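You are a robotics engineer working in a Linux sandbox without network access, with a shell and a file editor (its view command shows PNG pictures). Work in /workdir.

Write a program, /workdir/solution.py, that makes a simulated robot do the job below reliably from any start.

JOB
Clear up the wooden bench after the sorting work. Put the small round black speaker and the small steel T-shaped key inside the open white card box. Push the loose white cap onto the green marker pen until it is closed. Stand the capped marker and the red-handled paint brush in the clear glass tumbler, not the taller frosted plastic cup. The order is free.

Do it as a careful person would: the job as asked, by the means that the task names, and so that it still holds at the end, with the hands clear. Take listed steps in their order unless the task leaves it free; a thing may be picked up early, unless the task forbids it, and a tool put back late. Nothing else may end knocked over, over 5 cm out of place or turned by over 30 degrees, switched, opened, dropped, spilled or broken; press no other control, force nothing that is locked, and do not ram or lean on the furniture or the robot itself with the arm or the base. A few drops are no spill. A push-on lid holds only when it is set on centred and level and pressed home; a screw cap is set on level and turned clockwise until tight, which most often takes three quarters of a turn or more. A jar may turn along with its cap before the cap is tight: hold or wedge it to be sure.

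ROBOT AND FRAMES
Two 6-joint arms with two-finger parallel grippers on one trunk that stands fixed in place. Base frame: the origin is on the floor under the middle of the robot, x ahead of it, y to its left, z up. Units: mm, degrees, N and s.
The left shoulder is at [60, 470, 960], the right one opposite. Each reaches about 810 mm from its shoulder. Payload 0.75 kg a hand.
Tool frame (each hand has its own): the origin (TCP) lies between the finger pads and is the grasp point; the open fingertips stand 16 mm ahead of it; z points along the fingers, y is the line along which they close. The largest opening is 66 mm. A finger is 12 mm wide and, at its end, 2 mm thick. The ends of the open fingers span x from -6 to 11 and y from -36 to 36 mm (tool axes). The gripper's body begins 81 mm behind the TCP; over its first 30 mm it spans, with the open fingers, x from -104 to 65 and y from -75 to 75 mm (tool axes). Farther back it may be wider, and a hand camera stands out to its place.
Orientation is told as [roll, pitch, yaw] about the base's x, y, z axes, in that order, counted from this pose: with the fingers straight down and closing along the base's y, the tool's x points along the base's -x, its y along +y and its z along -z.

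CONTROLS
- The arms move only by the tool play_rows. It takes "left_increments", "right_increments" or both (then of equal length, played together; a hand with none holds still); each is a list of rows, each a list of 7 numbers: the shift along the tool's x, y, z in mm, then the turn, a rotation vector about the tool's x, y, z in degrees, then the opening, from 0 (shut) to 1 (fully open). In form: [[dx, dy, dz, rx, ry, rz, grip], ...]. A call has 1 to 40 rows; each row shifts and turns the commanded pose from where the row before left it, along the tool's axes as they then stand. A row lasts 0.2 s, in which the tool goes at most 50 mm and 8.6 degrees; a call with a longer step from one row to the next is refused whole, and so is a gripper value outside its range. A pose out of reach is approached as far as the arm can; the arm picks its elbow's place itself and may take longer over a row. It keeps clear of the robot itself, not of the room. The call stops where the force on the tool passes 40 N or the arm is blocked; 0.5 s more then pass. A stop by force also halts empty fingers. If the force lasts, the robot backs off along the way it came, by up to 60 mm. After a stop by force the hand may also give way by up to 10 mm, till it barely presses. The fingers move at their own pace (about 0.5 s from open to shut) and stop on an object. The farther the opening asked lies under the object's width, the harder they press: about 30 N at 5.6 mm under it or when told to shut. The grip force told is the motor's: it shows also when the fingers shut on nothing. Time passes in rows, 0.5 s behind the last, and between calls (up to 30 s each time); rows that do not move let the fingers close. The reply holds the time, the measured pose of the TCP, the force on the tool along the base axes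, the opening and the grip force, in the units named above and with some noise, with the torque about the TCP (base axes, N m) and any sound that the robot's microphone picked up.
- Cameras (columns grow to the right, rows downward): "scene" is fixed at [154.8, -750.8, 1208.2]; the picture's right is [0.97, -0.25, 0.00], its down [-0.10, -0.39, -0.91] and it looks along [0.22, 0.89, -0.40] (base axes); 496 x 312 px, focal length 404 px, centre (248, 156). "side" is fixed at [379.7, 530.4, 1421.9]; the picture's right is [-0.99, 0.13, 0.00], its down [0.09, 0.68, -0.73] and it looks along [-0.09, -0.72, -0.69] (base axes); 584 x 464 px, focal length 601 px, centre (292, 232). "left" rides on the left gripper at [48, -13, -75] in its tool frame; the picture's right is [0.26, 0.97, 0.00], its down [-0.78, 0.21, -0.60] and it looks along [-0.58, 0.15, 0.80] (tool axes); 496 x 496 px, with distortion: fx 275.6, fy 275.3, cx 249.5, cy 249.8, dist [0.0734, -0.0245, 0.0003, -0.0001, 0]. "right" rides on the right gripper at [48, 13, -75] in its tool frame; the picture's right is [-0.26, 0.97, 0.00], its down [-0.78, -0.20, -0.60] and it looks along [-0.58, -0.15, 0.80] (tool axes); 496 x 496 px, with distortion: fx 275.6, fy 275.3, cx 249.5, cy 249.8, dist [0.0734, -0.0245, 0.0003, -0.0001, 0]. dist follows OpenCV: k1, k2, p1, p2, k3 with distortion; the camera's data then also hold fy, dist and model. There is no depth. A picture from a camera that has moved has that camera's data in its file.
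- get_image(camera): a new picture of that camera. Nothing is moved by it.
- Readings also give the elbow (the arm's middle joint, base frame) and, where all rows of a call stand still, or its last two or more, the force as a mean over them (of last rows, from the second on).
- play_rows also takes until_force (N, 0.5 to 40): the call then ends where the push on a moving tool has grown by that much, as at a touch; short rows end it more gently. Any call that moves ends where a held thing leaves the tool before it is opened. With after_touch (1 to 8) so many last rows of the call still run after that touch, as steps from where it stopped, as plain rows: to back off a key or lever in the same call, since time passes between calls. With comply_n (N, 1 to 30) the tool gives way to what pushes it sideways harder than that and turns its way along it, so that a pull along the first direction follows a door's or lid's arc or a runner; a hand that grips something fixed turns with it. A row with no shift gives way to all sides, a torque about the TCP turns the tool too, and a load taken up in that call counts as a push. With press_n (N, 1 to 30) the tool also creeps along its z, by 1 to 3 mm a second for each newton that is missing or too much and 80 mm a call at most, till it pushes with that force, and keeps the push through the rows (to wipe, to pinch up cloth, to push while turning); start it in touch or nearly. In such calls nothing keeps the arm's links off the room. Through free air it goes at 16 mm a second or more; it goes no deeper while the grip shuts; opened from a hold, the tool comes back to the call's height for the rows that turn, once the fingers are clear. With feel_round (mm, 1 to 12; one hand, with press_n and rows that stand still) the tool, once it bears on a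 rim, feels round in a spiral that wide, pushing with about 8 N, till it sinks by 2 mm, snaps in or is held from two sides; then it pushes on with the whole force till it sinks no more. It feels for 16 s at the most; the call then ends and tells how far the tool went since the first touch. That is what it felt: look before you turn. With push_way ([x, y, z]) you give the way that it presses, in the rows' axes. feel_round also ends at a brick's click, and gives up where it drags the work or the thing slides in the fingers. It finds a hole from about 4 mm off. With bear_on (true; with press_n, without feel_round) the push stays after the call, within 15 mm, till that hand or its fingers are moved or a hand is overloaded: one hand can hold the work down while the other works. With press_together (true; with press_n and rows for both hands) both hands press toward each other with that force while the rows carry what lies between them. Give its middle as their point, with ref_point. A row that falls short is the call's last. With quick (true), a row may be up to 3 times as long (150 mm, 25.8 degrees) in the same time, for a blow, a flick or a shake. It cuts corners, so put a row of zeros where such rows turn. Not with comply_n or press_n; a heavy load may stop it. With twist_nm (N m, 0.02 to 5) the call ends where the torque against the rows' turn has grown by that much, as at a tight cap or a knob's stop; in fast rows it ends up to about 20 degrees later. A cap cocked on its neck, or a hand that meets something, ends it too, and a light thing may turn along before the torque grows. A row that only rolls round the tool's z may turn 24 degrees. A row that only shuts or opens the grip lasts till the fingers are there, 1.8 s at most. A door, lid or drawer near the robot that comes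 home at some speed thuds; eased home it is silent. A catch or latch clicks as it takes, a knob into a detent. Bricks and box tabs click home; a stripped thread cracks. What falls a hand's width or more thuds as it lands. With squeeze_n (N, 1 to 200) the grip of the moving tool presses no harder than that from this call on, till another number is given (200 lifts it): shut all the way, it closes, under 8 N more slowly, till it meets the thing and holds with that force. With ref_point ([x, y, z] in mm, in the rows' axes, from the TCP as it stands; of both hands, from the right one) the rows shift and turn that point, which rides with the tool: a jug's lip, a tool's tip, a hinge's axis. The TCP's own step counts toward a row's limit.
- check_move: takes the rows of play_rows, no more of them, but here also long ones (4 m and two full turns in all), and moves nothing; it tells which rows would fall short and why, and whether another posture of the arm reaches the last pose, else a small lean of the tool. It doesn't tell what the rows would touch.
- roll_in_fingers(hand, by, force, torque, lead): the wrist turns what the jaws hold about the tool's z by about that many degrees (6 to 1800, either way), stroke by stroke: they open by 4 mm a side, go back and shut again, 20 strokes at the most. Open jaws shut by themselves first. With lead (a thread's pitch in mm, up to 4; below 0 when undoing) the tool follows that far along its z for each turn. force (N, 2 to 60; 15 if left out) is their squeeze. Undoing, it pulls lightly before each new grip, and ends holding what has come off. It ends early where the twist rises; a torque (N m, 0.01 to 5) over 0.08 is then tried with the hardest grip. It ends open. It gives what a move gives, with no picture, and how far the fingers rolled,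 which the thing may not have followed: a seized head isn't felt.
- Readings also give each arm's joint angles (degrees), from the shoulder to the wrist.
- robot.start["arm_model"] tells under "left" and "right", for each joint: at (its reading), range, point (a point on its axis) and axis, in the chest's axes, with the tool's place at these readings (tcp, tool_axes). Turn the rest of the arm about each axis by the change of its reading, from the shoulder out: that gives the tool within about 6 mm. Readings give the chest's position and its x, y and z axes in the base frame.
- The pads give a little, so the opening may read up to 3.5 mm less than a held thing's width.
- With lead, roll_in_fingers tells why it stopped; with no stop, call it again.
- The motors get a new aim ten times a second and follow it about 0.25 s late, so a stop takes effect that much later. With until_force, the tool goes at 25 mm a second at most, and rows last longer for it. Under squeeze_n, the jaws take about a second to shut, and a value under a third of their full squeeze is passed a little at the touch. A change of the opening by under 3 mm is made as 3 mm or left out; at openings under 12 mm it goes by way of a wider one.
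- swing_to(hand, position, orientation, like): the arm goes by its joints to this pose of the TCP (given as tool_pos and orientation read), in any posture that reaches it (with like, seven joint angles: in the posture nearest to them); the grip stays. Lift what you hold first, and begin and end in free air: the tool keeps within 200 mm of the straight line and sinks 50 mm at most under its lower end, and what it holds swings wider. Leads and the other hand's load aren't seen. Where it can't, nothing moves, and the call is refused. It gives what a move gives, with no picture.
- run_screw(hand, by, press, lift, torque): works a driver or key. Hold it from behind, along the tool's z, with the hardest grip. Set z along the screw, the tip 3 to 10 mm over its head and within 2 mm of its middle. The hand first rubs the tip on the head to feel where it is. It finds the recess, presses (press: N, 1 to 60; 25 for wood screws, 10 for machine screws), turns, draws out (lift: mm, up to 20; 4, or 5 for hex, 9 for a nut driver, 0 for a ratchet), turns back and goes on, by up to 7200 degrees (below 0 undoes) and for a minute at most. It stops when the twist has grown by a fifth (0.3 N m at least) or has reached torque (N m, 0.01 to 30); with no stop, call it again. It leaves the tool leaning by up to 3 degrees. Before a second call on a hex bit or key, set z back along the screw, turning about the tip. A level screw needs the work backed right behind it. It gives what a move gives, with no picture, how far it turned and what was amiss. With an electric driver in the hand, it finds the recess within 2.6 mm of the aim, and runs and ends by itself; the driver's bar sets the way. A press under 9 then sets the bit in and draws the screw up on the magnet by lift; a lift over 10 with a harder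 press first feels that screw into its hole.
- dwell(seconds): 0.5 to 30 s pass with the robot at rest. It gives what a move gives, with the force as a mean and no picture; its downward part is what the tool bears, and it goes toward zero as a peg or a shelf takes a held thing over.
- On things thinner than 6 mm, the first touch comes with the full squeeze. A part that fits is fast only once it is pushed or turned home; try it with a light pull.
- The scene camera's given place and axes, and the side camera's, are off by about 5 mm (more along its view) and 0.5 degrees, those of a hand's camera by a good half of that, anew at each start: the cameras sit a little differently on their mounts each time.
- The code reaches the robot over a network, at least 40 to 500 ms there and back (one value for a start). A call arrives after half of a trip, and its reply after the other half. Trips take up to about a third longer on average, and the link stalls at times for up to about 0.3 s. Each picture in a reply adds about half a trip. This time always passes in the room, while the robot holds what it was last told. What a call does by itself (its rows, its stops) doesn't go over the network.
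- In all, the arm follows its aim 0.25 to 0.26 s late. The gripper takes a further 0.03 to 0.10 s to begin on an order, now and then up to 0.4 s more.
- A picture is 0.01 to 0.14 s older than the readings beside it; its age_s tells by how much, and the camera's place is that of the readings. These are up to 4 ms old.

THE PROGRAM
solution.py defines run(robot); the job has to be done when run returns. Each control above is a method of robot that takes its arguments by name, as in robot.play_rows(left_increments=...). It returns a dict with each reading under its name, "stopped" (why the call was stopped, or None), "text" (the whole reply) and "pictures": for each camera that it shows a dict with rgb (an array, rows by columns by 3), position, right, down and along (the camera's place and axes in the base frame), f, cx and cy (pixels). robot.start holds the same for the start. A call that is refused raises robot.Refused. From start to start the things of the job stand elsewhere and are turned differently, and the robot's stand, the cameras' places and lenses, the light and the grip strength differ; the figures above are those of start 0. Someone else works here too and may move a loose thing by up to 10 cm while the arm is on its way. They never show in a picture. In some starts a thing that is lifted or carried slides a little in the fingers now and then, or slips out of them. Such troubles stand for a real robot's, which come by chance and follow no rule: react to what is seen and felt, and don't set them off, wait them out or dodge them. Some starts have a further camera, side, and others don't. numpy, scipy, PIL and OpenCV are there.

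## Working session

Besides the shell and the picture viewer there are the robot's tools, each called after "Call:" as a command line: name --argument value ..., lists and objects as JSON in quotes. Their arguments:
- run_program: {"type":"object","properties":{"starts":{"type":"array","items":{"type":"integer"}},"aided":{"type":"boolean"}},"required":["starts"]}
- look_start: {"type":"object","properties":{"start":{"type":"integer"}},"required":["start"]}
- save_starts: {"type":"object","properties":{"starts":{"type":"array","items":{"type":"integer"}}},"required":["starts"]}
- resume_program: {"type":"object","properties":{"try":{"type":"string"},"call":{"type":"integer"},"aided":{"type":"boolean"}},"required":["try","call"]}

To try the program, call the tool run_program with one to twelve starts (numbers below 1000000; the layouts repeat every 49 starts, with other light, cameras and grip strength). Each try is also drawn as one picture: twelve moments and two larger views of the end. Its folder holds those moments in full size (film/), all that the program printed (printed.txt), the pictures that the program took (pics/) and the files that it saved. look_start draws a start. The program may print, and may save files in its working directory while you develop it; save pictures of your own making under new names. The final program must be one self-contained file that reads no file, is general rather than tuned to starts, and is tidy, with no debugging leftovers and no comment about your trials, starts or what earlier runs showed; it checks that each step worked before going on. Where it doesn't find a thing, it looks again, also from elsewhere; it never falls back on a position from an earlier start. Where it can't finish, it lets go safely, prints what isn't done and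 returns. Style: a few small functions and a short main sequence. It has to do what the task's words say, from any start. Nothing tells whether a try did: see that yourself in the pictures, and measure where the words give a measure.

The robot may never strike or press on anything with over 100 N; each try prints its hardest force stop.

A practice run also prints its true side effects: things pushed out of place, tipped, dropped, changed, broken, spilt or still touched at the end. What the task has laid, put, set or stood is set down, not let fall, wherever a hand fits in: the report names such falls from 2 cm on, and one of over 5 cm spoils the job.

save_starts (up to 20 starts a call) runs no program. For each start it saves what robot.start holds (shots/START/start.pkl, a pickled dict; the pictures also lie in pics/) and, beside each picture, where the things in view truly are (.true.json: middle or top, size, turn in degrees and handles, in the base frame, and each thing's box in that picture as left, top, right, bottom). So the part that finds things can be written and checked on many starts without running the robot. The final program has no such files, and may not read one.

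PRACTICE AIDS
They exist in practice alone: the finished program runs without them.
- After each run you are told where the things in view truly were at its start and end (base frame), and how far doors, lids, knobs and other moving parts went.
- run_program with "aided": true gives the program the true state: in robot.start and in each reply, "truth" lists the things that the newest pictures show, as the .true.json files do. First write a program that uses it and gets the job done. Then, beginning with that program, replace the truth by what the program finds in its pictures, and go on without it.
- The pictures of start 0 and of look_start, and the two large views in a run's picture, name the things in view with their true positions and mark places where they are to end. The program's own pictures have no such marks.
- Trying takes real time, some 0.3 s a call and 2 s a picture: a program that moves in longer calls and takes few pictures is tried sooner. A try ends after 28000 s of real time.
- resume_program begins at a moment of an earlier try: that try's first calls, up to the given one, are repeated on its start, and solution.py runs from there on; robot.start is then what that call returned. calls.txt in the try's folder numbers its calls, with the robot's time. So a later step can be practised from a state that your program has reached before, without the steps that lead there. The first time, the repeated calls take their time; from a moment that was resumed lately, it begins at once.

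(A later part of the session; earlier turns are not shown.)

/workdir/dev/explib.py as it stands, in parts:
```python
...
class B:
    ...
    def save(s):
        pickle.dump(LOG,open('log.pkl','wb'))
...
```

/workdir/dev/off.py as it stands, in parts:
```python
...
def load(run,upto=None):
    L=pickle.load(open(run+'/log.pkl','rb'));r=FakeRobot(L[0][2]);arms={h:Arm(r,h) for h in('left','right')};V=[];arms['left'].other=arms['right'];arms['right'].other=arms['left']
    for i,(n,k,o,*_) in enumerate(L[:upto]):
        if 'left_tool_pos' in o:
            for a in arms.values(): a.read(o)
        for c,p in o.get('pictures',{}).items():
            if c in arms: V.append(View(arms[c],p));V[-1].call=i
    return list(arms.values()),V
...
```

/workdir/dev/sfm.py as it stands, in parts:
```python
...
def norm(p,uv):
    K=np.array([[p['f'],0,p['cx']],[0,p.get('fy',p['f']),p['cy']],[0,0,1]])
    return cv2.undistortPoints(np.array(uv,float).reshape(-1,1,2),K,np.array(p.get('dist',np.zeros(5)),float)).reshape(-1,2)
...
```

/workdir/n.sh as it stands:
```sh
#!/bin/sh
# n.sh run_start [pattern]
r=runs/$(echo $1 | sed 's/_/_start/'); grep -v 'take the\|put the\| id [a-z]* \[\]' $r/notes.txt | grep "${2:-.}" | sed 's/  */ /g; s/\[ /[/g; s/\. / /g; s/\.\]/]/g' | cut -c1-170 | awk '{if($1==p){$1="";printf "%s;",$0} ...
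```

```bash
cd /workdir; cat src/h_mate.py; cat dev/logger.py; cat dev/fl.py dev/multi.py; ls runs/027_start154 runs/027_start154/film
```

```text
# ---------------------------------------------------------------- capping the marker

NECK_END, SEAT_DEPTH = 47.5 * Z, 14
BARREL_GRIP, FINGERTIPS = 25, 16
HANDS_APART, STAND_OFF = 36, shift(0, 0, -55)
STIFFNESS = np.array([150, 250, 280, 60, 150, 1e4])  # of the joints, N m / rad


def plan_meeting(room, arm, other, relation, back):
    """Tool poses at which the other hand meets what this one holds, turned about its axis at will."""
    thing = arm.load

    def tools(values):
        at = shift(values[:3]) @ turn(Z, values[3]) @ turn(Y, values[4]) @ turn(Z, values[5])
        return at @ inv(thing.hold), at @ turn(Z, values[6]) @ relation

    def cost(values):
        first, second = tools(values)
        total = strain(room, arm, [first], 15) + strain(room, other, [second, second @ back], 15)
        if total < 5000:
            mine, theirs = arm.joints(first), other.joints(second)
            total += 30 * max(0, 15 - between(arm.balls(mine, 30), other.balls(theirs, 30)))
            total += 0.3 * max(0, 95 - min(mine[2], theirs[2])) + 0.1 * max(0, 55 - min(mine[4], theirs[4]))
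        total += 0.1 * (max(0, 100 - first[0, 3]) + max(0, 100 - (second @ back)[0, 3]))
        return total + 15 * abs(first[:3, 1] @ second[:3, 1]) + 0.05 * values[2]

    bounds = [(-50, room.wall - 100), (-300, 300), (60, 260), (-180, 180), (20, 90), (-180, 180), (-180, 180)]
    return tools(cheapest(cost, bounds, "bring the hands together")[0])


def bring_together(room, arm, first, second):
    """Takes this hand to the first pose, and then the other hand to the second."""
    room.park(arm.other)
    room.travel(arm, arm.solve(first))
    room.travel(arm.other, arm.other.solve(second))


def let_go(arm):
    """Leaves the load to the other hand."""
    arm.load = None
    arm.grip(45)
    arm.glide(arm.tool @ STAND_OFF, 10)


def hand_over(room, giver, taker):
    """Passes the marker from one hand to the other in the air."""
    marker, along = giver.load, GRIPS["marker"][0]
    relation = inv(shift(0, 0, 4) @ turn(Y, -90) @ shift(0, 0, -along))
    first, second = plan_meeting(room, giver, taker, relation, STAND_OFF)
    taker.opening = marker.width(along) + PLAY
    bring_together(room, giver, first, second @ STAND_OFF)
    at = fit_load(giver, room.picture(giver))
    try:
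        reach_for(taker, at @ inv(first @ marker.hold) @ second)
        close_on(taker, marker, at, along)
    except Trouble:
        let_go(taker)
        raise
    let_go(giver)
    marker.hold = inv(taker.tool) @ fit_load(taker, room.picture(taker))


def neck_in_cap(marker_arm, cap_arm):
    """The end of the marker's neck in the frame of the cap, whose z points inward from its mouth."""
    return apply(inv(cap_arm.held_at) @ marker_arm.held_at, NECK_END)


def in_line(marker_arm, cap_arm, depth):
    """The pose of the cap's hand that sets the cap on the marker's axis, the neck so deep inside."""
    mouth = marker_arm.held_at @ shift(NECK_END - depth * Z)
    return mouth @ turn(Z, twist_of(inv(mouth) @ cap_arm.held_at)) @ inv(cap_arm.load.hold)


def sight_joint(room, marker_arm, cap_arm, refit):
    """Measures where the neck's end and the cap's mouth are; with refit, also how both lie in the fingers.

    The marker's camera gives the line of sight to each, the cap's camera the distance along it.
    """
    views = {arm: room.picture(arm) for arm in (marker_arm, cap_arm)}
    for arm, point in ((marker_arm, NECK_END), (cap_arm, np.zeros(3))):
        at = fit_load(arm, views[arm]) if refit else arm.held_at
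        across = fit(arm.load, at, [views[arm.other]], shift(apply(at, point)), [1.5, 1.5, 1.5, 0, 0, 0])[0]
        first, second = (apply(at if each is arm else across, point) for each in views)
        rays = np.array([first - views[marker_arm].eye, second - views[cap_arm].eye])
        true = first + rays[0] * np.linalg.lstsq(rays.T, second - first, rcond=None)[0][0]
        note("across", round(np.linalg.norm(true - apply(at, point)), 1))
        arm.load.hold = inv(arm.tool) @ shift(true - apply(at, point)) @ at


def centre_cap(marker_arm, cap_arm):
    """Brings the neck onto the cap's axis by the wrists alone, which stick less than the shoulders."""
    arms = marker_arm, cap_arm
    neck = apply(marker_arm.held_at, NECK_END)
    step = -cap_arm.held_at[:3, :2] @ neck_in_cap(*arms)[:2]
    wrists = [apply(arm.tool, -WRIST_TO_TCP * Z) for arm in arms]
    run = np.vstack([np.cross(np.eye(3), neck - wrists[0]), np.cross(np.eye(3), wrists[1] - neck)]).T
    spins = np.degrees(np.linalg.pinv(run) @ step).reshape(2, 3)
    marker_arm.follow(*([arm.joints(shift(wrist) @ turn(spin) @ shift(-wrist) @ arm.tool)]
                        for arm, wrist, spin in zip(arms, wrists, spins)))


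def enter(marker_arm, cap_arm):
    """Feeds the cap over the neck in short steps, centring it in between; tells whether it went on."""
    for step in range(9):
        for _ in range(2):
            if np.hypot(*neck_in_cap(marker_arm, cap_arm)[:2]) > 0.9:
                centre_cap(marker_arm, cap_arm)
        cap_arm.glide(shift(-4 * cap_arm.held_at[:3, 2]) @ cap_arm.tool, 4)
        if neck_in_cap(marker_arm, cap_arm)[2] > 4:
            note("enter", step + 1, neck_in_cap(marker_arm, cap_arm).round(1))
            return True
    return False


def yielding(arm, point, force):
    """How far the soft joints' aims must lead for the hand to push with this force at that point."""
    carried = apply(inv(arm.tool), point)
    runs = [apply(arm.tool_at(arm.q + step), carried) - point for step in np.degrees(np.eye(6) * 0.001)]
    return np.degrees(np.array(runs) @ force / STIFFNESS)


def press_home(ways, point, depth):
    """Pushes at the point, each hand its way, harder and harder till the cap snaps or something slides.

    depth() tells how deep the neck is in the cap. Gives that at the lightest push, and whether it snapped.
    """
    per_newton, listener = {arm: yielding(arm, point, way) for arm, way in ways.items()}, next(iter(ways))
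    starts, aims, depths = {arm: arm.q for arm in ways}, {arm: arm.q + arm.lead for arm in ways}, []
    for force in np.arange(10, 36, 2.5):
        before, aims = aims, {arm: starts[arm] + force * per_newton[arm] for arm in ways}
        stopped = steer({arm: [*np.linspace(before[arm], aims[arm], 3), *[aims[arm]] * 3] for arm in ways})
        depths.append(depth())
        if stopped:
            starts = aims = {arm: arm.q for arm in ways}
        if "snap" in listener.heard or depths[-1] > SEAT_DEPTH + 4:
            break
    note("press", listener.heard, force, np.round(depths, 1), [arm.width for arm in ways])
    steer({arm: np.linspace(aims[arm], arm.q, 8) for arm in ways})
    for arm in ways:
        arm.lead = np.zeros(6)
    return depths[0], "snap" in listener.heard


def take_lengthwise(room, marker_arm, cap_arm):
    """Leaves the cap loose on the neck and moves that hand's grip on to the barrel."""
    cap_arm.load = None
    cap_arm.grip(32)
    at = fit_load(marker_arm, room.picture(marker_arm))
    spin = turn(Z, twist_of(inv(at) @ cap_arm.tool))
    reach_for(cap_arm, at @ spin @ shift(0, 0, BARREL_GRIP) @ UPSIDE_DOWN)
    close_on(cap_arm, room["capped marker"], at, BARREL_GRIP)


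def put_cap_on(room, marker_arm, cap_arm):
    """Leaves marker and cap together in the cap's hand; tells whether the cap has snapped home."""
    cap, capped = cap_arm.load, room["capped marker"]
    back = cap.hold @ shift(0, 0, 55) @ inv(cap.hold)
    first, second = plan_meeting(room, marker_arm, cap_arm, shift(NECK_END - SEAT_DEPTH * Z) @ inv(cap.hold), back)
    bring_together(room, cap_arm, second @ back, first)
    sight_joint(room, marker_arm, cap_arm, refit=True)
    cap_arm.glide(in_line(marker_arm, cap_arm, -15), 6)
    sight_joint(room, marker_arm, cap_arm, refit=False)
    depth, snapped, marker_arm.heard = 0, False, ""
    if enter(marker_arm, cap_arm):
        axis, mouth = cap_arm.held_at[:3, 2:].T
        depth, snapped = press_home({marker_arm: axis, cap_arm: -axis}, mouth,
                                    lambda: neck_in_cap(marker_arm, cap_arm)[2])
    if snapped:
        capped.hold = inv(cap_arm.tool) @ marker_arm.held_at
        cap_arm.load, cap_arm.failures = capped, 0
    elif SEAT_DEPTH - 4 < depth < SEAT_DEPTH + 1 and cap.hold[2, 2] < -0.9:
        take_lengthwise(room, marker_arm, cap_arm)
    else:
        cap_arm.glide(cap_arm.tool @ back, 6)
        raise Trouble("the cap did not go onto the marker")
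    capped.taken_from = cap.taken_from
    let_go(marker_arm)
    return snapped


def stand_on_tail(room, arm):
    """Sets the marker, held lengthwise, upright on a free spot of the bench."""
    capped, tail = arm.load, arm.load.points[:, 2].min()
    capped.hold = inv(arm.tool) @ fit_load(arm, room.picture(arm))

    def tool(x, y, heading, height):
        return shift(x, y, height - tail) @ turn(Z, heading) @ inv(capped.hold)

    def cost(values):
        return (strain(room, arm, [tool(*values, height) for height in (0, 110)], 20, 40, ("bench",))
                + 0.05 * np.hypot(*(values[:2] - capped.taken_from[:2, 3])))

    spot = cheapest(cost, [(60, 160), (-200, 200), (0, 360)], "stand the marker on the bench")[0]
    room.park(arm.other)
    room.travel(arm, arm.solve(tool(*spot, 50)))
    arm.glide(tool(*spot, 6), 8)
    arm.glide(tool(*spot, -2), 3)
    capped.pose, arm.load = shift(*apply(arm.held_at, tail * Z)[:2], -tail), None
    arm.grip(45)
    arm.glide(shift(0, 0, 100) @ arm.tool, 12)


def press_from_above(room, arm, capped):
    """Closes a cap that is too tight for a grip: shut fingertips push on the standing marker."""
    if not is_there(room, capped, room.picture(arm)):
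        capped.pose = None
        raise Trouble("the marker has not stayed standing")
    top = apply(capped.pose, capped.points[:, 2].max() * Z)
    touch = shift(top) @ turn(Z, twist_of(arm.tool) + 180) @ FINGERS_DOWN @ shift(0, 0, -FINGERTIPS)
    arm.heard = ""
    arm.grip(0)
    reach_for(arm, touch @ shift(0, 0, -2))
    note("touch", (inv(touch) @ arm.tool)[:3, 3].round(1))
    snapped = press_home({arm: -Z}, top, lambda: SEAT_DEPTH + touch[2, 3] - arm.tool[2, 3])[1]
    arm.glide(touch @ shift(0, 0, -45), 6)
    arm.grip(45)
    if not snapped:
        raise Trouble("the cap did not snap home")


import pickle as _pk
class _Log:
    def __init__(s,r): s._r=r;s.start=r.start;s.Refused=r.Refused;s.L=[('start',{},r.start)]
    def __getattr__(s,n):
        f=getattr(s._r,n)
        def g(**k):
            o=f(**k);s.L.append((n,k,o));return o
        return g
_notes=[];_log=[]
def note(*w):
    _notes.append('%d '%(len(_log[0].L)-1)+' '.join(map(str,w)).replace('np.float64',''))
def save_state(room):
    _pk.dump({t.name:(t.pose,t.hold) for t in room.things},open('things.pkl','wb'))
    _pk.dump((room.arms[0].stand,[a.errors for a in room.arms],room.wall),open('cal.pkl','wb'))
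_run=run
def run(robot):
    np.set_printoptions(linewidth=200,suppress=True,precision=2)
    r=_Log(robot);_log[:]=[r];_notes.clear()
    try: _run(r)
    finally:
        for n,k,o in r.L:
            for c in [c for c in o.get('pictures',{}) if n!='get_image']: o['pictures'][c]['rgb']=o['pictures'][c]['rgb'] if n=='start' else None
        _pk.dump(r.L,open('log.pkl','wb'));open('notes.txt','w').write('\n'.join(_notes)+'\n')
import pickle,sys,numpy as np
L=pickle.load(open(sys.argv[1]+'/log.pkl','rb'))
for i in range(int(sys.argv[2]),int(sys.argv[3])+1):
    n,k,o=L[i]
    if n!='play_rows': print(i,n);continue
    print(i,*[f"{h[0]} n{len(k[h+'_increments'])} F{o[h+'_wrist_force']} M{o.get(h+'_mean force','')} w{o[h+'_width']} q{np.delete(o[h+'_joint angles'],2).tolist()} z{o[h+'_tool_pos'][2]}" for h in('left','right') if h+'_increments' in k],o['stopped'] or '',o.get('heard',''))
exec(open('dev/off.py').read())
ims=[]
for a in sys.argv[1:]:
    run,cs=a.split(':');L=pickle.load(open('runs/'+run.replace('_','_start')+'/log.pkl','rb'))
    for c0 in cs.split(','):
        r=list(map(int,c0.split('-')))
        for i in range(r[0],min(r[-1]+1,len(L))):
            for c,p in L[i][2].get('pictures',{}).items():
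                if p['rgb'] is None: continue
                im=p['rgb'][:,:,::-1].copy();cv2.putText(im,'%s %d %s'%(run,i,c),(5,20),0,.7,(0,255,255),2);ims.append(im)
sheet('v/p.png',ims,min(len(ims),3 if len(ims)<10 else 4),None if len(ims)<10 else 400)
runs/027_start154:
cal.pkl
calls.txt
film
film.png
log.pkl
notes.txt
pics
printed.txt
solution.py
things.pkl

runs/027_start154/film:
00_0s.png
01_34s.png
02_67s.png
03_102s.png
04_130s.png
05_165s.png
06_218s.png
07_276s.png
08_346s.png
09_450s.png
10_565s.png
11_683s.png
```

View /workdir/runs/027_start154/film.png

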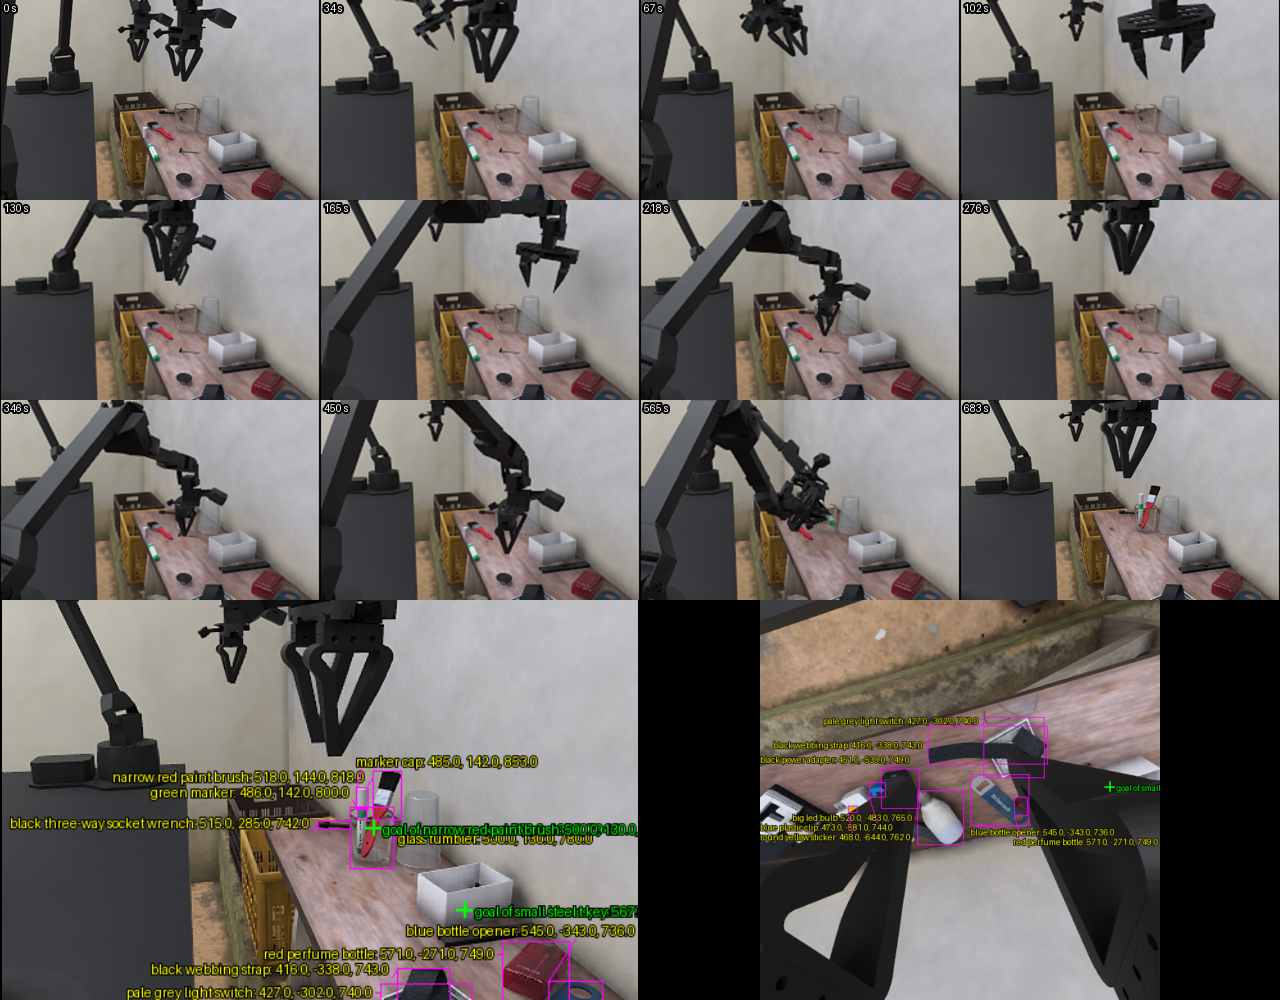

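```bash
cd /workdir; python3 dev/fl.py runs/027_start154 74 80 | cut -c1-250; python3 dev/fl.py runs/027_start154 106 110 | cut -c1-250; python3 dev/fl.py runs/027_start154 137 143 | cut -c1-250; cat dev/off.py; cat runs/027_start154/printed.txt | cut -c1-200 | tail -20
```

```text
74 r n10 F[-23.4, -26.5, 0.9] M w4.8 q[48.0, 67.0, 27.1, 0.5, 83.3, 74.8] z801.7  
75 get_image
76 r n40 F[-18.2, -21.2, -0.6] M w4.8 q[48.0, 65.5, 28.7, 0.3, 82.2, 58.9] z808.9 stopped in row 7 (right hand): the force on the tool passed its limit at 40 N (the readings are from after the stop); the commanded pose is now the measured one 
77 r n40 F[16.0, 15.5, 0.6] M w4.8 q[45.6, 63.9, 30.6, 2.6, 79.1, 33.6] z816.5 stopped in row 8 (right hand): the force on the tool passed its limit at 40 N (the readings are from after the stop); the commanded pose is now the measured one 
78 r n40 F[-17.8, -17.8, -1.4] M w4.8 q[46.0, 63.3, 31.5, 2.4, 78.7, 28.2] z817.9 stopped in row 5 (right hand): the force on the tool passed its limit at 40 N (the readings are from after the stop); the commanded pose is now the measured one 
79 r n13 F[-20.8, -21.1, -2.1] M w4.8 q[45.9, 62.9, 33.4, 2.9, 78.3, 33.7] z811.6 stopped in row 5 (right hand): the force on the tool passed its limit at 40 N (the readings are from after the stop); the commanded pose is now the measured one 
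80 r n11 F[15.9, 16.7, -7.1] M w4.8 q[45.8, 56.5, 48.9, 7.1, 73.3, 70.4] z798.3  
106 get_image
107 r n40 F[-11.8, -12.2, -1.0] M w4.8 q[47.4, 63.1, 29.9, 0.2, 78.0, 33.3] z829.7 stopped in row 15 (right hand): the force on the tool passed its limit at 40 N (the readings are from after the stop); the commanded pose is now the measured one 
108 r n40 F[-19.8, -21.6, -2.1] M w4.8 q[46.5, 61.6, 32.7, -0.5, 78.9, 11.0] z829.6 stopped in row 8 (right hand): the force on the tool passed its limit at 40 N (the readings are from after the stop); the commanded pose is now the measured one 
109 r n39 F[-12.4, -13.7, -2.3] M w4.8 q[46.2, 61.5, 34.1, -0.3, 77.0, 5.5] z823.2 stopped in row 4 (right hand): the force on the tool passed its limit at 40 N (the readings are from after the stop); the commanded pose is now the measured one 
110 r n18 F[-16.0, -16.5, -0.7] M w4.8 q[46.6, 60.7, 36.7, -0.4, 76.1, 16.2] z817.7 stopped in row 6 (right hand): the force on the tool passed its limit at 40 N (the readings are from after the stop); the commanded pose is now the measured one 
137 get_image
138 r n40 F[-18.5, -21.8, -1.6] M w4.8 q[49.7, 64.3, 30.7, -1.0, 80.1, 39.7] z810.9 stopped in row 14 (right hand): the force on the tool passed its limit at 40 N (the readings are from after the stop); the commanded pose is now the measured one 
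139 r n40 F[24.9, 19.7, -3.2] M w4.8 q[38.3, 53.2, 49.4, -2.1, 63.2, -140.1] z833.7  
140 r n6 F[17.6, 14.3, -3.8] M w4.8 q[37.9, 52.8, 50.3, -1.9, 62.2, -147.5] z832.3  
141 get_image
142 r n3 F[-3.3, -2.1, 3.5] M w4.8 q[37.4, 53.8, 48.3, -1.9, 62.5, -149.5] z834.1  
143 r n6 F[4.5, 5.0, 6.2] M w4.8 q[37.4, 55.0, 50.5, -2.1, 59.3, -149.5] z810.7  
import re,sys,pickle,time,glob;sys.path.insert(0,"/workdir")
exec(''.join(open(f).read() for f in sorted(glob.glob('src/*.py'))))
np.set_printoptions(linewidth=200,suppress=True,precision=2)
class FakeRobot:
    def __init__(s,start): s.start=start
def load(run,upto=None):
    L=pickle.load(open(run+'/log.pkl','rb'));r=FakeRobot(L[0][2]);arms={h:Arm(r,h) for h in('left','right')};V=[];arms['left'].other=arms['right'];arms['right'].other=arms['left']
    for i,(n,k,o,*_) in enumerate(L[:upto]):
        if 'left_tool_pos' in o:
            for a in arms.values(): a.read(o)
        for c,p in o.get('pictures',{}).items():
            if c in arms: V.append(View(arms[c],p));V[-1].call=i
    return list(arms.values()),V
def ortho(v,F,w,h,k,gam=1,step=10):
    u,t=np.meshgrid(np.arange(w[0],w[1],1/k),np.arange(h[0],h[1],1/k))
    px=v.project(apply(F,np.stack([u,t,0*u],-1))).astype('f4')
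    im=cv2.remap(v.rgb,px[...,0],px[...,1],cv2.INTER_CUBIC)[:,:,::-1];im=(255*(im/255)**gam).astype('u1').copy();o=im.copy()
    for x in range(-300,300,step):
        cv2.line(o,(int((x-w[0])*k),0),(int((x-w[0])*k),2000),(0,255,255) if x%50==0 else (255,255,0),1)
        cv2.line(o,(0,int((x-h[0])*k)),(2000,int((x-h[0])*k)),(0,255,255) if x%50==0 else (255,255,0),1)
    im=cv2.addWeighted(im,.75,o,.25,0)
    for x in range(-300,300,2*step):
        cv2.putText(im,str(x),(int((x-w[0])*k),10),0,.35,(0,0,255),1);cv2.putText(im,str(x),(0,int((x-h[0])*k)),0,.35,(0,0,255),1)
    return im
def sheet(name,ims,n,S=None):
    if S: ims=[cv2.resize(i,None,fx=S/max(i.shape[:2]),fy=S/max(i.shape[:2]),interpolation=cv2.INTER_AREA) for i in ims]
    h=max(i.shape[0] for i in ims);w=max(i.shape[1] for i in ims)
    ims=[np.pad(i,((0,h-i.shape[0]),(0,w-i.shape[1]),(0,0))) for i in ims]
    while len(ims)%n: ims.append(ims[0]*0)
    cv2.imwrite(name,np.vstack([np.hstack(ims[i:i+n]) for i in range(0,len(ims),n)]))
import os
def getroom(run,upto=None,fresh=False):
    arms,V=load(run,upto);room=Room(arms[0].robot);room.arms=arms;room.survey=V[2:]
    f=run+'/cal.pkl'
    if os.path.exists(f) and not fresh:
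        st,er,room.wall=pickle.load(open(f,'rb'))
        for a,e in zip(arms,er): a.stand=st;a.set_errors(e)
        for v in V: v.place()
    else:
        measure_bench(room);pickle.dump((arms[0].stand,[a.errors for a in arms],room.wall),open(f,'wb'))
    return room
def draw(v,items,box=None,k=2.5,gam=.7):
    im=cv2.resize((255*(v.rgb[:,:,::-1]/255)**gam).astype('u1'),None,fx=k,fy=k,interpolation=cv2.INTER_CUBIC);P=[]
    for th,at,c in items:
        for ink,p,n in outline(th,at,v):
            px=v.project(p);P.append(px)
            for x,s in zip(px,v.shows(p)): cv2.circle(im,tuple(np.rint((x+.5)*k-.5).astype(int)),1,c if s else (255,0,0),-1)
    P=np.clip(np.vstack(P),0,495);c=(P.min(0)+P.max(0))/2;h=box or max(np.ptp(P,axis=0).max()/2+15,40)
    c=np.clip(c,h,496-h) if h<248 else np.array([248,248]);a=(np.maximum(c-h,0)*k).astype(int);b=((c+h)*k).astype(int)
    return im[a[1]:b[1],a[0]:b[0]]
Trouble: the right arm was stopped on its way: stopped in row 7 (right hand): the force on the tool passed its limit at 40 N (the readings are from after the stop); the commanded pose is now the measu
Trouble: the right arm was stopped on its way: stopped in row 8 (right hand): the force on the tool passed its limit at 40 N (the readings are from after the stop); the commanded pose is now the measu
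Trouble: the right arm was stopped on its way: stopped in row 5 (right hand): the force on the tool passed its limit at 40 N (the readings are from after the stop); the commanded pose is now the measu
Trouble: the right arm was stopped on its way: stopped in row 15 (right hand): the force on the tool passed its limit at 40 N (the readings are from after the stop); the commanded pose is now the meas
Trouble: the right arm was stopped on its way: stopped in row 8 (right hand): the force on the tool passed its limit at 40 N (the readings are from after the stop); the commanded pose is now the measu
Trouble: the right arm was stopped on its way: stopped in row 4 (right hand): the force on the tool passed its limit at 40 N (the readings are from after the stop); the commanded pose is now the measu
Trouble: the right arm was stopped on its way: stopped in row 14 (right hand): the force on the tool passed its limit at 40 N (the readings are from after the stop); the commanded pose is now the meas
```

```bash
cd /workdir; ./n.sh 027_151; grep -n TROUBLE runs/027_start151/notes.txt | cut -c1-200; python3 - <<'E'
import pickle
for s in (151,154):
    L=pickle.load(open(f'runs/027_start{s}/log.pkl','rb'))
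    for i,(n,k,o) in enumerate(L):
        if o.get('stopped'): print(s,i,o['text'][:900].replace('\n',' | '));print()
E
```

```text
 |65 id marker [0.55, 0.23]; id brush [0.62]; id box [0.45]; id tumbler [0.51]; id cup [0.08, 0.04]; id speaker [0.84]; id cap [0.77]; id key [0.27]; |67 look key 0.76 [0.2 0.7]; |74 at [-0.4 2 1.1]; |75 width 4.8 5.2; |77 load key 0.78 [4.4 2.7] 2; |79 look box 0.91 [0.9 0 ]; load key 0.86 [1.5 1.6] 2; |81 put [1 -0.4 -1 ]; |82 put [0.7 0.1 1.1]; |83 put [-0.8 -0.1 -0.2]; |84 look box 0.97 [1 0.5]; |89 look box 0.97 [1.2 0.4]; inside key 0.72 [-7 4 -3] 89; |91 look speaker 0.95 [2 2.9]; |96 at [1.2 1.3 2.7]; |97 width 37.7 40.0; |99 load speaker 0.9 [3.2 3.6] 2; |100 TROUBLE the left arm was stopped on its way: stopped in row 5 (left hand): the force on the tool passed its limit at 40 N (the readings are from after the stop); the ; |102 look box 0.88 [0.4 0.1]; load speaker 0.87 [0.9 0.2] 2; |104 put [1.4 -0.6 1.2]; |105 put [-1.2 -0.4 -1.8]; |106 put [0.3 -0.3 -0 ]; |107 look box 0.95 [0.3 0 ]; |111 look box 0.99 [0.4 0.2]; inside speaker 0.93 [7 -5 1] 7; |114 look marker 0.96 [0.5 0 ]; |118 at [0.7 -0 1.8]; |119 width 15.5 17.0; |121 load marker 0.94 [1.2 1 ] 2; |124 look cap 0.96 [0 0.9]; |127 at [-0.2 -1.2 3.3]; |128 width 16.6 17.0; |130 load cap 0.97 [1.2 2.6] 2; bring the hands together [113 43 111 98 71 22 -39] 10.6; |135 load marker 0.87 [2 0.6] 2; across 0.8; load cap 0.99 [1.5 0.7] 2; across 2.3; |138 across 0.6; across 0.3; |153 enter 6 [0.1 -1.1 5.2]; |158 press snap 20.0 [11.6 11.8 12 12.2 13.1] [15.5, 15.9]; |165 look tumbler 0.88 [0.5 0.3]; load capped marker 0.97 [1.5 1.3] 2; |167 put [1.4 -0.6 1.2]; |168 put [-0.1 -1.4 1 ]; |169 put [-0.4 0.4 0 ]; |170 look tumbler 0.92 [0.6 1.6]; |175 look tumbler 0.86 [0.9 0.1]; |178 look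 tumbler 0.8 [3.2 0.8]; inside capped marker 0.86 [-7 12 12] 11; |180 look brush 0.96 [0.2 0 ]; |184 at [-0.3 0.2 1.4]; |185 width 29.6 31.4; |187 load brush 0.93 [1.2 0.5] 2; |189 look tumbler 0.76 [3.8 1.1]; load brush 0.88 [0.9 0.3] 2; |191 put [1.8 1.1 3.7]; |192 put [-0.8 -1.3 0.1]; |193 put [1.9 -2.2 10.6]; |194 TROUBLE the brush did not go into the tumbler; |196 look tumbler 0.79 [1 0.1]; load brush 0.93 [1 0.9] 2; |198 put [-0.5 -1.4 5.5]; |199 put [-0.2 -3.1 -0.6]; |200 put [-0.3 0.6 1 ]; |201 look tumbler 0.68 [0.3 3.4]; |206 look tumbler 0.86 [1.3 0.5]; |208 look tumbler 0.72 [0.9 2.9]; inside brush 0.43 [11 18 23] 37;
39:100 TROUBLE the left arm was stopped on its way: stopped in row 5 (left hand): the force on the tool passed its limit at 40 N (the readings are from after the stop); the commanded pose is now the m
90:194 TROUBLE the brush did not go into the tumbler
151 100 clock: 328.7 | left_tool_pos: [485.4, -84.4, 847.9] | left_orientation: [6.8, -30.8, -62.9] | left_wrist_force: [-17.7, 22.8, -0.7] | left_torque: [-0.26, -0.17, 0.0] | left_width: 37.7 | left_gripper_force: 27.9 | left_joint angles: [53.0, 63.9, 0.0, 30.0, -2.1, 54.8, -7.4] | left_elbow: [238.0, 234.1, 1039.2] | right_tool_pos: [291.3, -377.2, 1060.2] | right_orientation: [2.4, -2.1, -1.4] | right_wrist_force: [1.5, 1.1, 3.5] | right_torque: [-0.01, 0.04, 0.0] | right_width: 11.8 | right_gripper_force: 0.1 | right_joint angles: [20.7, -22.6, 0.0, 112.6, 1.5, 87.2, 22.0] | right_elbow: [2.9, -491.0, 1259.8] | left joints allow a turn about the tool's z of: [160.0, -180.0] | chest position: [0.1, 0.1, 960.1] | chest axes: [[1.0, 0.0, 0.0], [0.0, 1.0, 0.0], [0.0, 0.0, 1.0]] | stops so far: 1, the hardest at 40 N | stopped in row 5 (left hand): the force on the tool passed its limit at 40 N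 (the readings are from after the stop); t

154 76 clock: 236.2 | left_tool_pos: [284.8, 390.4, 1061.6] | left_orientation: [3.0, 0.1, 0.7] | left_wrist_force: [1.5, -0.1, 2.4] | left_torque: [0.14, 0.24, 0.05] | left_width: 66.0 | left_gripper_force: 0.0 | left_joint angles: [21.8, -22.0, 0.0, 111.9, -2.7, 91.4, 22.5] | left_elbow: [7.0, 490.8, 1260.1] | right_tool_pos: [467.5, -16.5, 808.9] | right_orientation: [3.3, -1.7, -11.0] | right_wrist_force: [-18.2, -21.2, -0.6] | right_torque: [0.25, -0.32, 0.04] | right_width: 4.8 | right_gripper_force: 33.3 | right_joint angles: [48.0, 65.5, 0.0, 28.7, 0.3, 82.2, 58.9] | right_elbow: [258.9, -249.0, 1030.0] | right joints allow a turn about the tool's z of: [110.0, -230.0] | chest position: [0.0, 0.1, 960.0] | chest axes: [[1.0, 0.0, 0.0], [0.0, 1.0, 0.0], [0.0, 0.0, 1.0]] | stops so far: 1, the hardest at 40 N | stopped in row 7 (right hand): the force on the tool passed its limit at 40 N (the readings are from after the stop); th

154 77 clock: 241.8 | left_tool_pos: [284.9, 390.4, 1061.5] | left_orientation: [3.0, 0.1, 0.7] | left_wrist_force: [0.8, -0.7, 0.9] | left_torque: [0.07, 0.21, 0.05] | left_width: 66.0 | left_gripper_force: 0.0 | left_joint angles: [21.8, -22.0, 0.0, 111.9, -2.7, 91.4, 22.5] | left_elbow: [7.0, 490.8, 1260.1] | right_tool_pos: [485.6, -23.2, 816.5] | right_orientation: [5.7, -4.0, 11.4] | right_wrist_force: [16.0, 15.5, 0.6] | right_torque: [-0.25, 0.32, 0.01] | right_width: 4.8 | right_gripper_force: 33.0 | right_joint angles: [45.6, 63.9, 0.0, 30.6, 2.6, 79.1, 33.6] | right_elbow: [266.9, -259.1, 1037.8] | right joints allow a turn about the tool's z of: [140.0, -210.0] | chest position: [0.0, 0.1, 960.0] | chest axes: [[1.0, 0.0, 0.0], [0.0, 1.0, 0.0], [0.0, 0.0, 1.0]] | stops so far: 2, the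 hardest at 40 N | stopped in row 8 (right hand): the force on the tool passed its limit at 40 N (the readings are from after the stop); the co

154 78 clock: 247.5 | left_tool_pos: [284.9, 390.4, 1061.4] | left_orientation: [3.0, 0.0, 0.7] | left_wrist_force: [-0.4, -0.6, 0.2] | left_torque: [0.01, 0.12, 0.02] | left_width: 66.0 | left_gripper_force: 0.0 | left_joint angles: [21.8, -22.0, 0.0, 111.9, -2.7, 91.3, 22.5] | left_elbow: [7.0, 490.8, 1260.1] | right_tool_pos: [482.4, -21.3, 817.9] | right_orientation: [5.2, -4.6, 17.2] | right_wrist_force: [-17.8, -17.8, -1.4] | right_torque: [0.26, -0.37, 0.01] | right_width: 4.8 | right_gripper_force: 32.4 | right_joint angles: [46.0, 63.3, 0.0, 31.5, 2.4, 78.7, 28.2] | right_elbow: [264.9, -258.0, 1041.0] | right joints allow a turn about the tool's z of: [140.0, -200.0] | chest position: [0.0, 0.1, 960.0] | chest axes: [[1.0, 0.0, 0.0], [0.0, 1.0, 0.0], [0.0, 0.0, 1.0]] | stops so far: 3, the hardest at 40 N | stopped in row 5 (right hand): the force on the tool passed its limit at 40 N (the readings are from after the stop); th

154 79 clock: 252.6 | left_tool_pos: [285.0, 390.4, 1061.4] | left_orientation: [3.0, 0.0, 0.7] | left_wrist_force: [-0.2, 0.4, 0.9] | left_torque: [0.03, 0.05, 0.03] | left_width: 66.0 | left_gripper_force: 0.0 | left_joint angles: [21.8, -22.0, 0.0, 111.9, -2.7, 91.3, 22.5] | left_elbow: [7.0, 490.8, 1260.1] | right_tool_pos: [477.9, -24.2, 811.6] | right_orientation: [5.3, -2.9, 11.6] | right_wrist_force: [-20.8, -21.1, -2.1] | right_torque: [0.36, -0.24, -0.07] | right_width: 4.8 | right_gripper_force: 32.9 | right_joint angles: [45.9, 62.9, 0.0, 33.4, 2.9, 78.3, 33.7] | right_elbow: [264.9, -259.1, 1043.9] | right joints allow a turn about the tool's z of: [140.0, -200.0] | chest position: [0.0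, 0.1, 960.0] | chest axes: [[1.0, 0.0, 0.0], [0.0, 1.0, 0.0], [0.0, 0.0, 1.0]] | stops so far: 4, the hardest at 40 N | stopped in row 5 (right hand): the force on the tool passed its limit at 40 N (the readings are from after the stop); th

154 107 clock: 321.5 | left_tool_pos: [287.0, 390.8, 1061.3] | left_orientation: [3.0, 0.6, 0.5] | left_wrist_force: [-3.0, 1.4, -2.4] | left_torque: [-0.12, -0.14, -0.01] | left_width: 66.0 | left_gripper_force: 0.0 | left_joint angles: [21.4, -21.4, 0.0, 111.5, -2.6, 91.6, 21.8] | left_elbow: [9.9, 490.0, 1261.1] | right_tool_pos: [482.9, -9.3, 829.7] | right_orientation: [5.1, -7.5, 13.7] | right_wrist_force: [-11.8, -12.2, -1.0] | right_torque: [0.29, -0.28, 0.05] | right_width: 4.8 | right_gripper_force: 33.1 | right_joint angles: [47.4, 63.1, 0.0, 29.9, 0.2, 78.0, 33.3] | right_elbow: [259.1, -253.2, 1043.0] | right joints allow a turn about the tool's z of: [140.0, -200.0] | chest position: [0.0, 0.1, 960.0] | chest axes: [[1.0, 0.0, 0.0], [0.0, 1.0, 0.0], [0.0, 0.0, 1.0]] | stops so far: 5, the hardest at 40 N | stopped in row 15 (right hand): the force on the tool passed its limit at 40 N (the readings are from after the stop);

154 108 clock: 328.4 | left_tool_pos: [287.0, 390.8, 1061.4] | left_orientation: [3.0, 0.6, 0.5] | left_wrist_force: [-2.3, 1.0, -1.8] | left_torque: [-0.06, -0.09, -0.03] | left_width: 66.0 | left_gripper_force: 0.1 | left_joint angles: [21.4, -21.3, 0.0, 111.4, -2.6, 91.7, 21.8] | left_elbow: [9.9, 490.0, 1261.1] | right_tool_pos: [484.9, -25.2, 829.6] | right_orientation: [0.9, -6.9, 35.4] | right_wrist_force: [-19.8, -21.6, -2.1] | right_torque: [0.26, -0.32, 0.07] | right_width: 4.8 | right_gripper_force: 33.0 | right_joint angles: [46.5, 61.6, 0.0, 32.7, -0.5, 78.9, 11.0] | right_elbow: [261.0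, -258.1, 1049.9] | right joints allow a turn about the tool's z of: [160.0, -180.0] | chest position: [0.0, 0.1, 960.0] | chest axes: [[1.0, 0.0, 0.0], [0.0, 1.0, 0.0], [0.0, 0.0, 1.0]] | stops so far: 6, the hardest at 40 N | stopped in row 8 (right hand): the force on the tool passed its limit at 40 N (the readings are from after the stop)

154 109 clock: 334.3 | left_tool_pos: [287.1, 390.8, 1061.4] | left_orientation: [3.1, 0.6, 0.5] | left_wrist_force: [-1.0, 0.5, 0.1] | left_torque: [-0.03, -0.05, 0.01] | left_width: 66.0 | left_gripper_force: 0.0 | left_joint angles: [21.4, -21.3, 0.0, 111.4, -2.6, 91.7, 21.8] | left_elbow: [9.9, 490.0, 1261.1] | right_tool_pos: [487.3, -25.5, 823.2] | right_orientation: [0.4, -7.5, 40.7] | right_wrist_force: [-12.4, -13.7, -2.3] | right_torque: [0.32, -0.23, 0.01] | right_width: 4.8 | right_gripper_force: 33.4 | right_joint angles: [46.2, 61.5, 0.0, 34.1, -0.3, 77.0, 5.5] | right_elbow: [262.0, -259.0, 1051.1] | right joints allow a turn about the tool's z of: [170.0, -180.0] | chest position: [0.0, 0.1, 960.0] | chest axes: [[1.0, 0.0, 0.0], [0.0, 1.0, 0.0], [0.0, 0.0, 1.0]] | stops so far: 7, the hardest at 40 N | stopped in row 4 (right hand): the force on the tool passed its limit at 40 N (the readings are from after the stop); t

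154 110 clock: 339.1 | left_tool_pos: [287.1, 390.8, 1061.4] | left_orientation: [3.1, 0.6, 0.5] | left_wrist_force: [-0.8, 0.5, -0.3] | left_torque: [-0.02, -0.01, -0.05] | left_width: 66.0 | left_gripper_force: 0.0 | left_joint angles: [21.4, -21.3, 0.0, 111.4, -2.6, 91.7, 21.8] | left_elbow: [9.9, 490.0, 1261.1] | right_tool_pos: [480.3, -26.6, 817.7] | right_orientation: [1.5, -6.4, 30.4] | right_wrist_force: [-16.0, -16.5, -0.7] | right_torque: [0.27, -0.15, -0.05] | right_width: 4.8 | right_gripper_force: 32.2 | right_joint angles: [46.6, 60.7, 0.0, 36.7, -0.4, 76.1, 16.2] | right_elbow: [260.1, -259.0, 1055.0] | right joints allow a turn about the tool's z of: [160.0, -190.0] | chest position: [0.0, 0.1, 960.0] | chest axes: [[1.0, 0.0, 0.0], [0.0, 1.0, 0.0], [0.0, 0.0, 1.0]] | stops so far: 8, the hardest at 40 N | stopped in row 6 (right hand): the force on the tool passed its limit at 40 N (the readings are from after the stop

154 138 clock: 406.5 | left_tool_pos: [284.8, 390.7, 1061.2] | left_orientation: [3.4, 0.2, 0.7] | left_wrist_force: [-2.6, 0.5, -2.6] | left_torque: [-0.14, -0.11, -0.02] | left_width: 66.0 | left_gripper_force: 0.1 | left_joint angles: [22.0, -21.9, 0.0, 111.9, -3.0, 91.6, 22.7] | left_elbow: [7.9, 491.1, 1260.8] | right_tool_pos: [458.7, -5.8, 810.9] | right_orientation: [2.3, -4.4, 10.0] | right_wrist_force: [-18.5, -21.8, -1.6] | right_torque: [0.25, -0.37, 0.0] | right_width: 4.8 | right_gripper_force: 33.0 | right_joint angles: [49.7, 64.3, 0.0, 30.7, -1.0, 80.1, 39.7] | right_elbow: [251.8, -243.9, 1036.0] | right joints allow a turn about the tool's z of: [130.0, -210.0] | chest position: [0.0, 0.1, 960.0] | chest axes: [[1.0, 0.0, 0.0], [0.0, 1.0, 0.0], [0.0, 0.0, 1.0]] | stops so far: 9, the hardest at 40 N | stopped in row 14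 (right hand): the force on the tool passed its limit at 40 N (the readings are from after the stop);
```

```bash
cd /workdir; export OMP_NUM_THREADS=1; cat > dev/t_elbow.py <<'E'
import pickle,glob,numpy as np,os
rows=[];st=[]
for r in sorted(glob.glob('runs/02[0-9]_start*')):
    if not os.path.exists(r+'/log.pkl'): continue
    try: L=pickle.load(open(r+'/log.pkl','rb'))
    except Exception: continue
    prev=L[0][2]
    for i,(n,k,o) in enumerate(L):
        if n!='play_rows': continue
        for h in('left','right'):
            if h+'_increments' in k:
                e=o[h+'_joint angles'][3];f=np.linalg.norm(o[h+'_wrist_force'])
                rows.append((e,f))
                if o['stopped'] and h in o['stopped']: st.append((r[5:],i,h,prev[h+'_joint angles'][3],e,round(f),o['stopped'][:60]))
        prev=o
    if os.path.exists(r+'/cal.pkl'): 
        er=pickle.load(open(r+'/cal.pkl','rb'))[1]
        rows.append((-1,er[0][2]));rows.append((-1,er[1][2]))
rows=np.array(rows);np.save('/tmp/elb.npy',rows)
print('elbow error pct',np.percentile(rows[rows[:,0]<0,1],[0,5,50,95,100]).round(1))
for a in range(20,70,4):
    s=rows[(rows[:,0]>=a)&(rows[:,0]<a+4),1]
    if len(s): print(a,len(s),np.percentile(s,[50,90,100]).round(1))
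for s in st: print(*s)
E
python3 dev/t_elbow.py
```

```text
elbow error pct [-0.9 -0.6 -0.   0.4  0.7]
20 1 [34. 34. 34.]
24 3 [33.8 35.1 35.4]
28 6 [26.6 28.8 28.9]
32 6 [29.5 31.7 32.4]
36 8 [25.9 31.4 31.7]
40 29 [25.  36.4 37.6]
44 243 [26.6 31.5 38.5]
48 395 [19.7 30.5 36.3]
52 329 [23.7 28.8 34.2]
56 275 [19.9 27.4 31.7]
60 308 [19.  25.6 29.6]
64 283 [14.4 24.4 28.6]
68 323 [14.3 23.8 27.4]
020_start25 78 right 77.4 51.0 8 stopped in row 22 (right hand): the held thing left the tool
021_start31 182 left 130.7 130.4 8 stopped in row 1 (left hand): the force on the tool passed i
022_start36 76 right 94.3 83.5 9 stopped in row 7 (right hand): the held thing left the tool;
022_start36 95 right 82.6 58.4 3 stopped in row 31 (right hand): the held thing left the tool
022_start39 383 right 105.7 105.8 2 stopped in row 5 (right hand): the arm was blocked; the comm
023_start28 116 left 73.5 73.4 6 stopped in row 6 (left hand): the force on the tool passed i
023_start28 117 left 73.4 72.6 13 stopped in row 6 (left hand): the held thing left the tool; 
023_start39 123 left 71.9 71.7 6 stopped in row 14 (left hand): the force on the tool passed 
023_start39 124 left 71.7 70.3 7 stopped in row 11 (left hand): the force on the tool passed 
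023_start39 125 left 70.3 66.4 14 stopped in row 9 (left hand): the force on the tool passed i
024_start28 137 left 73.7 73.9 8 stopped in row 3 (left hand): the force on the tool passed i
024_start28 138 left 73.9 74.1 7 stopped in row 4 (left hand): the force on the tool passed i
026_start140 182 left 95.9 94.6 2 stopped in row 7 (left hand): the held thing left the tool; 
026_start145 247 left 74.6 74.6 4 stopped in row 3 (left hand): the force on the tool passed i
026_start145 248 left 74.6 74.8 6 stopped in row 4 (left hand): the force on the tool passed i
027_start151 100 left 23.8 30.0 29 stopped in row 5 (left hand): the force on the tool passed i
027_start154 76 right 27.1 28.7 28 stopped in row 7 (right hand): the force on the tool passed 
027_start154 77 right 28.7 30.6 22 stopped in row 8 (right hand): the force on the tool passed 
027_start154 78 right 30.6 31.5 25 stopped in row 5 (right hand): the force on the tool passed 
027_start154 79 right 31.5 33.4 30 stopped in row 5 (right hand): the force on the tool passed 
027_start154 107 right 26.4 29.9 17 stopped in row 15 (right hand): the force on the tool passed
027_start154 108 right 29.9 32.7 29 stopped in row 8 (right hand): the force on the tool passed 
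027_start154 109 right 32.7 34.1 19 stopped in row 4 (right hand): the force on the tool passed 
027_start154 110 right 34.1 36.7 23 stopped in row 6 (right hand): the force on the tool passed 
027_start154 138 right 27.2 30.7 29 stopped in row 14 (right hand): the force on the tool passed
```

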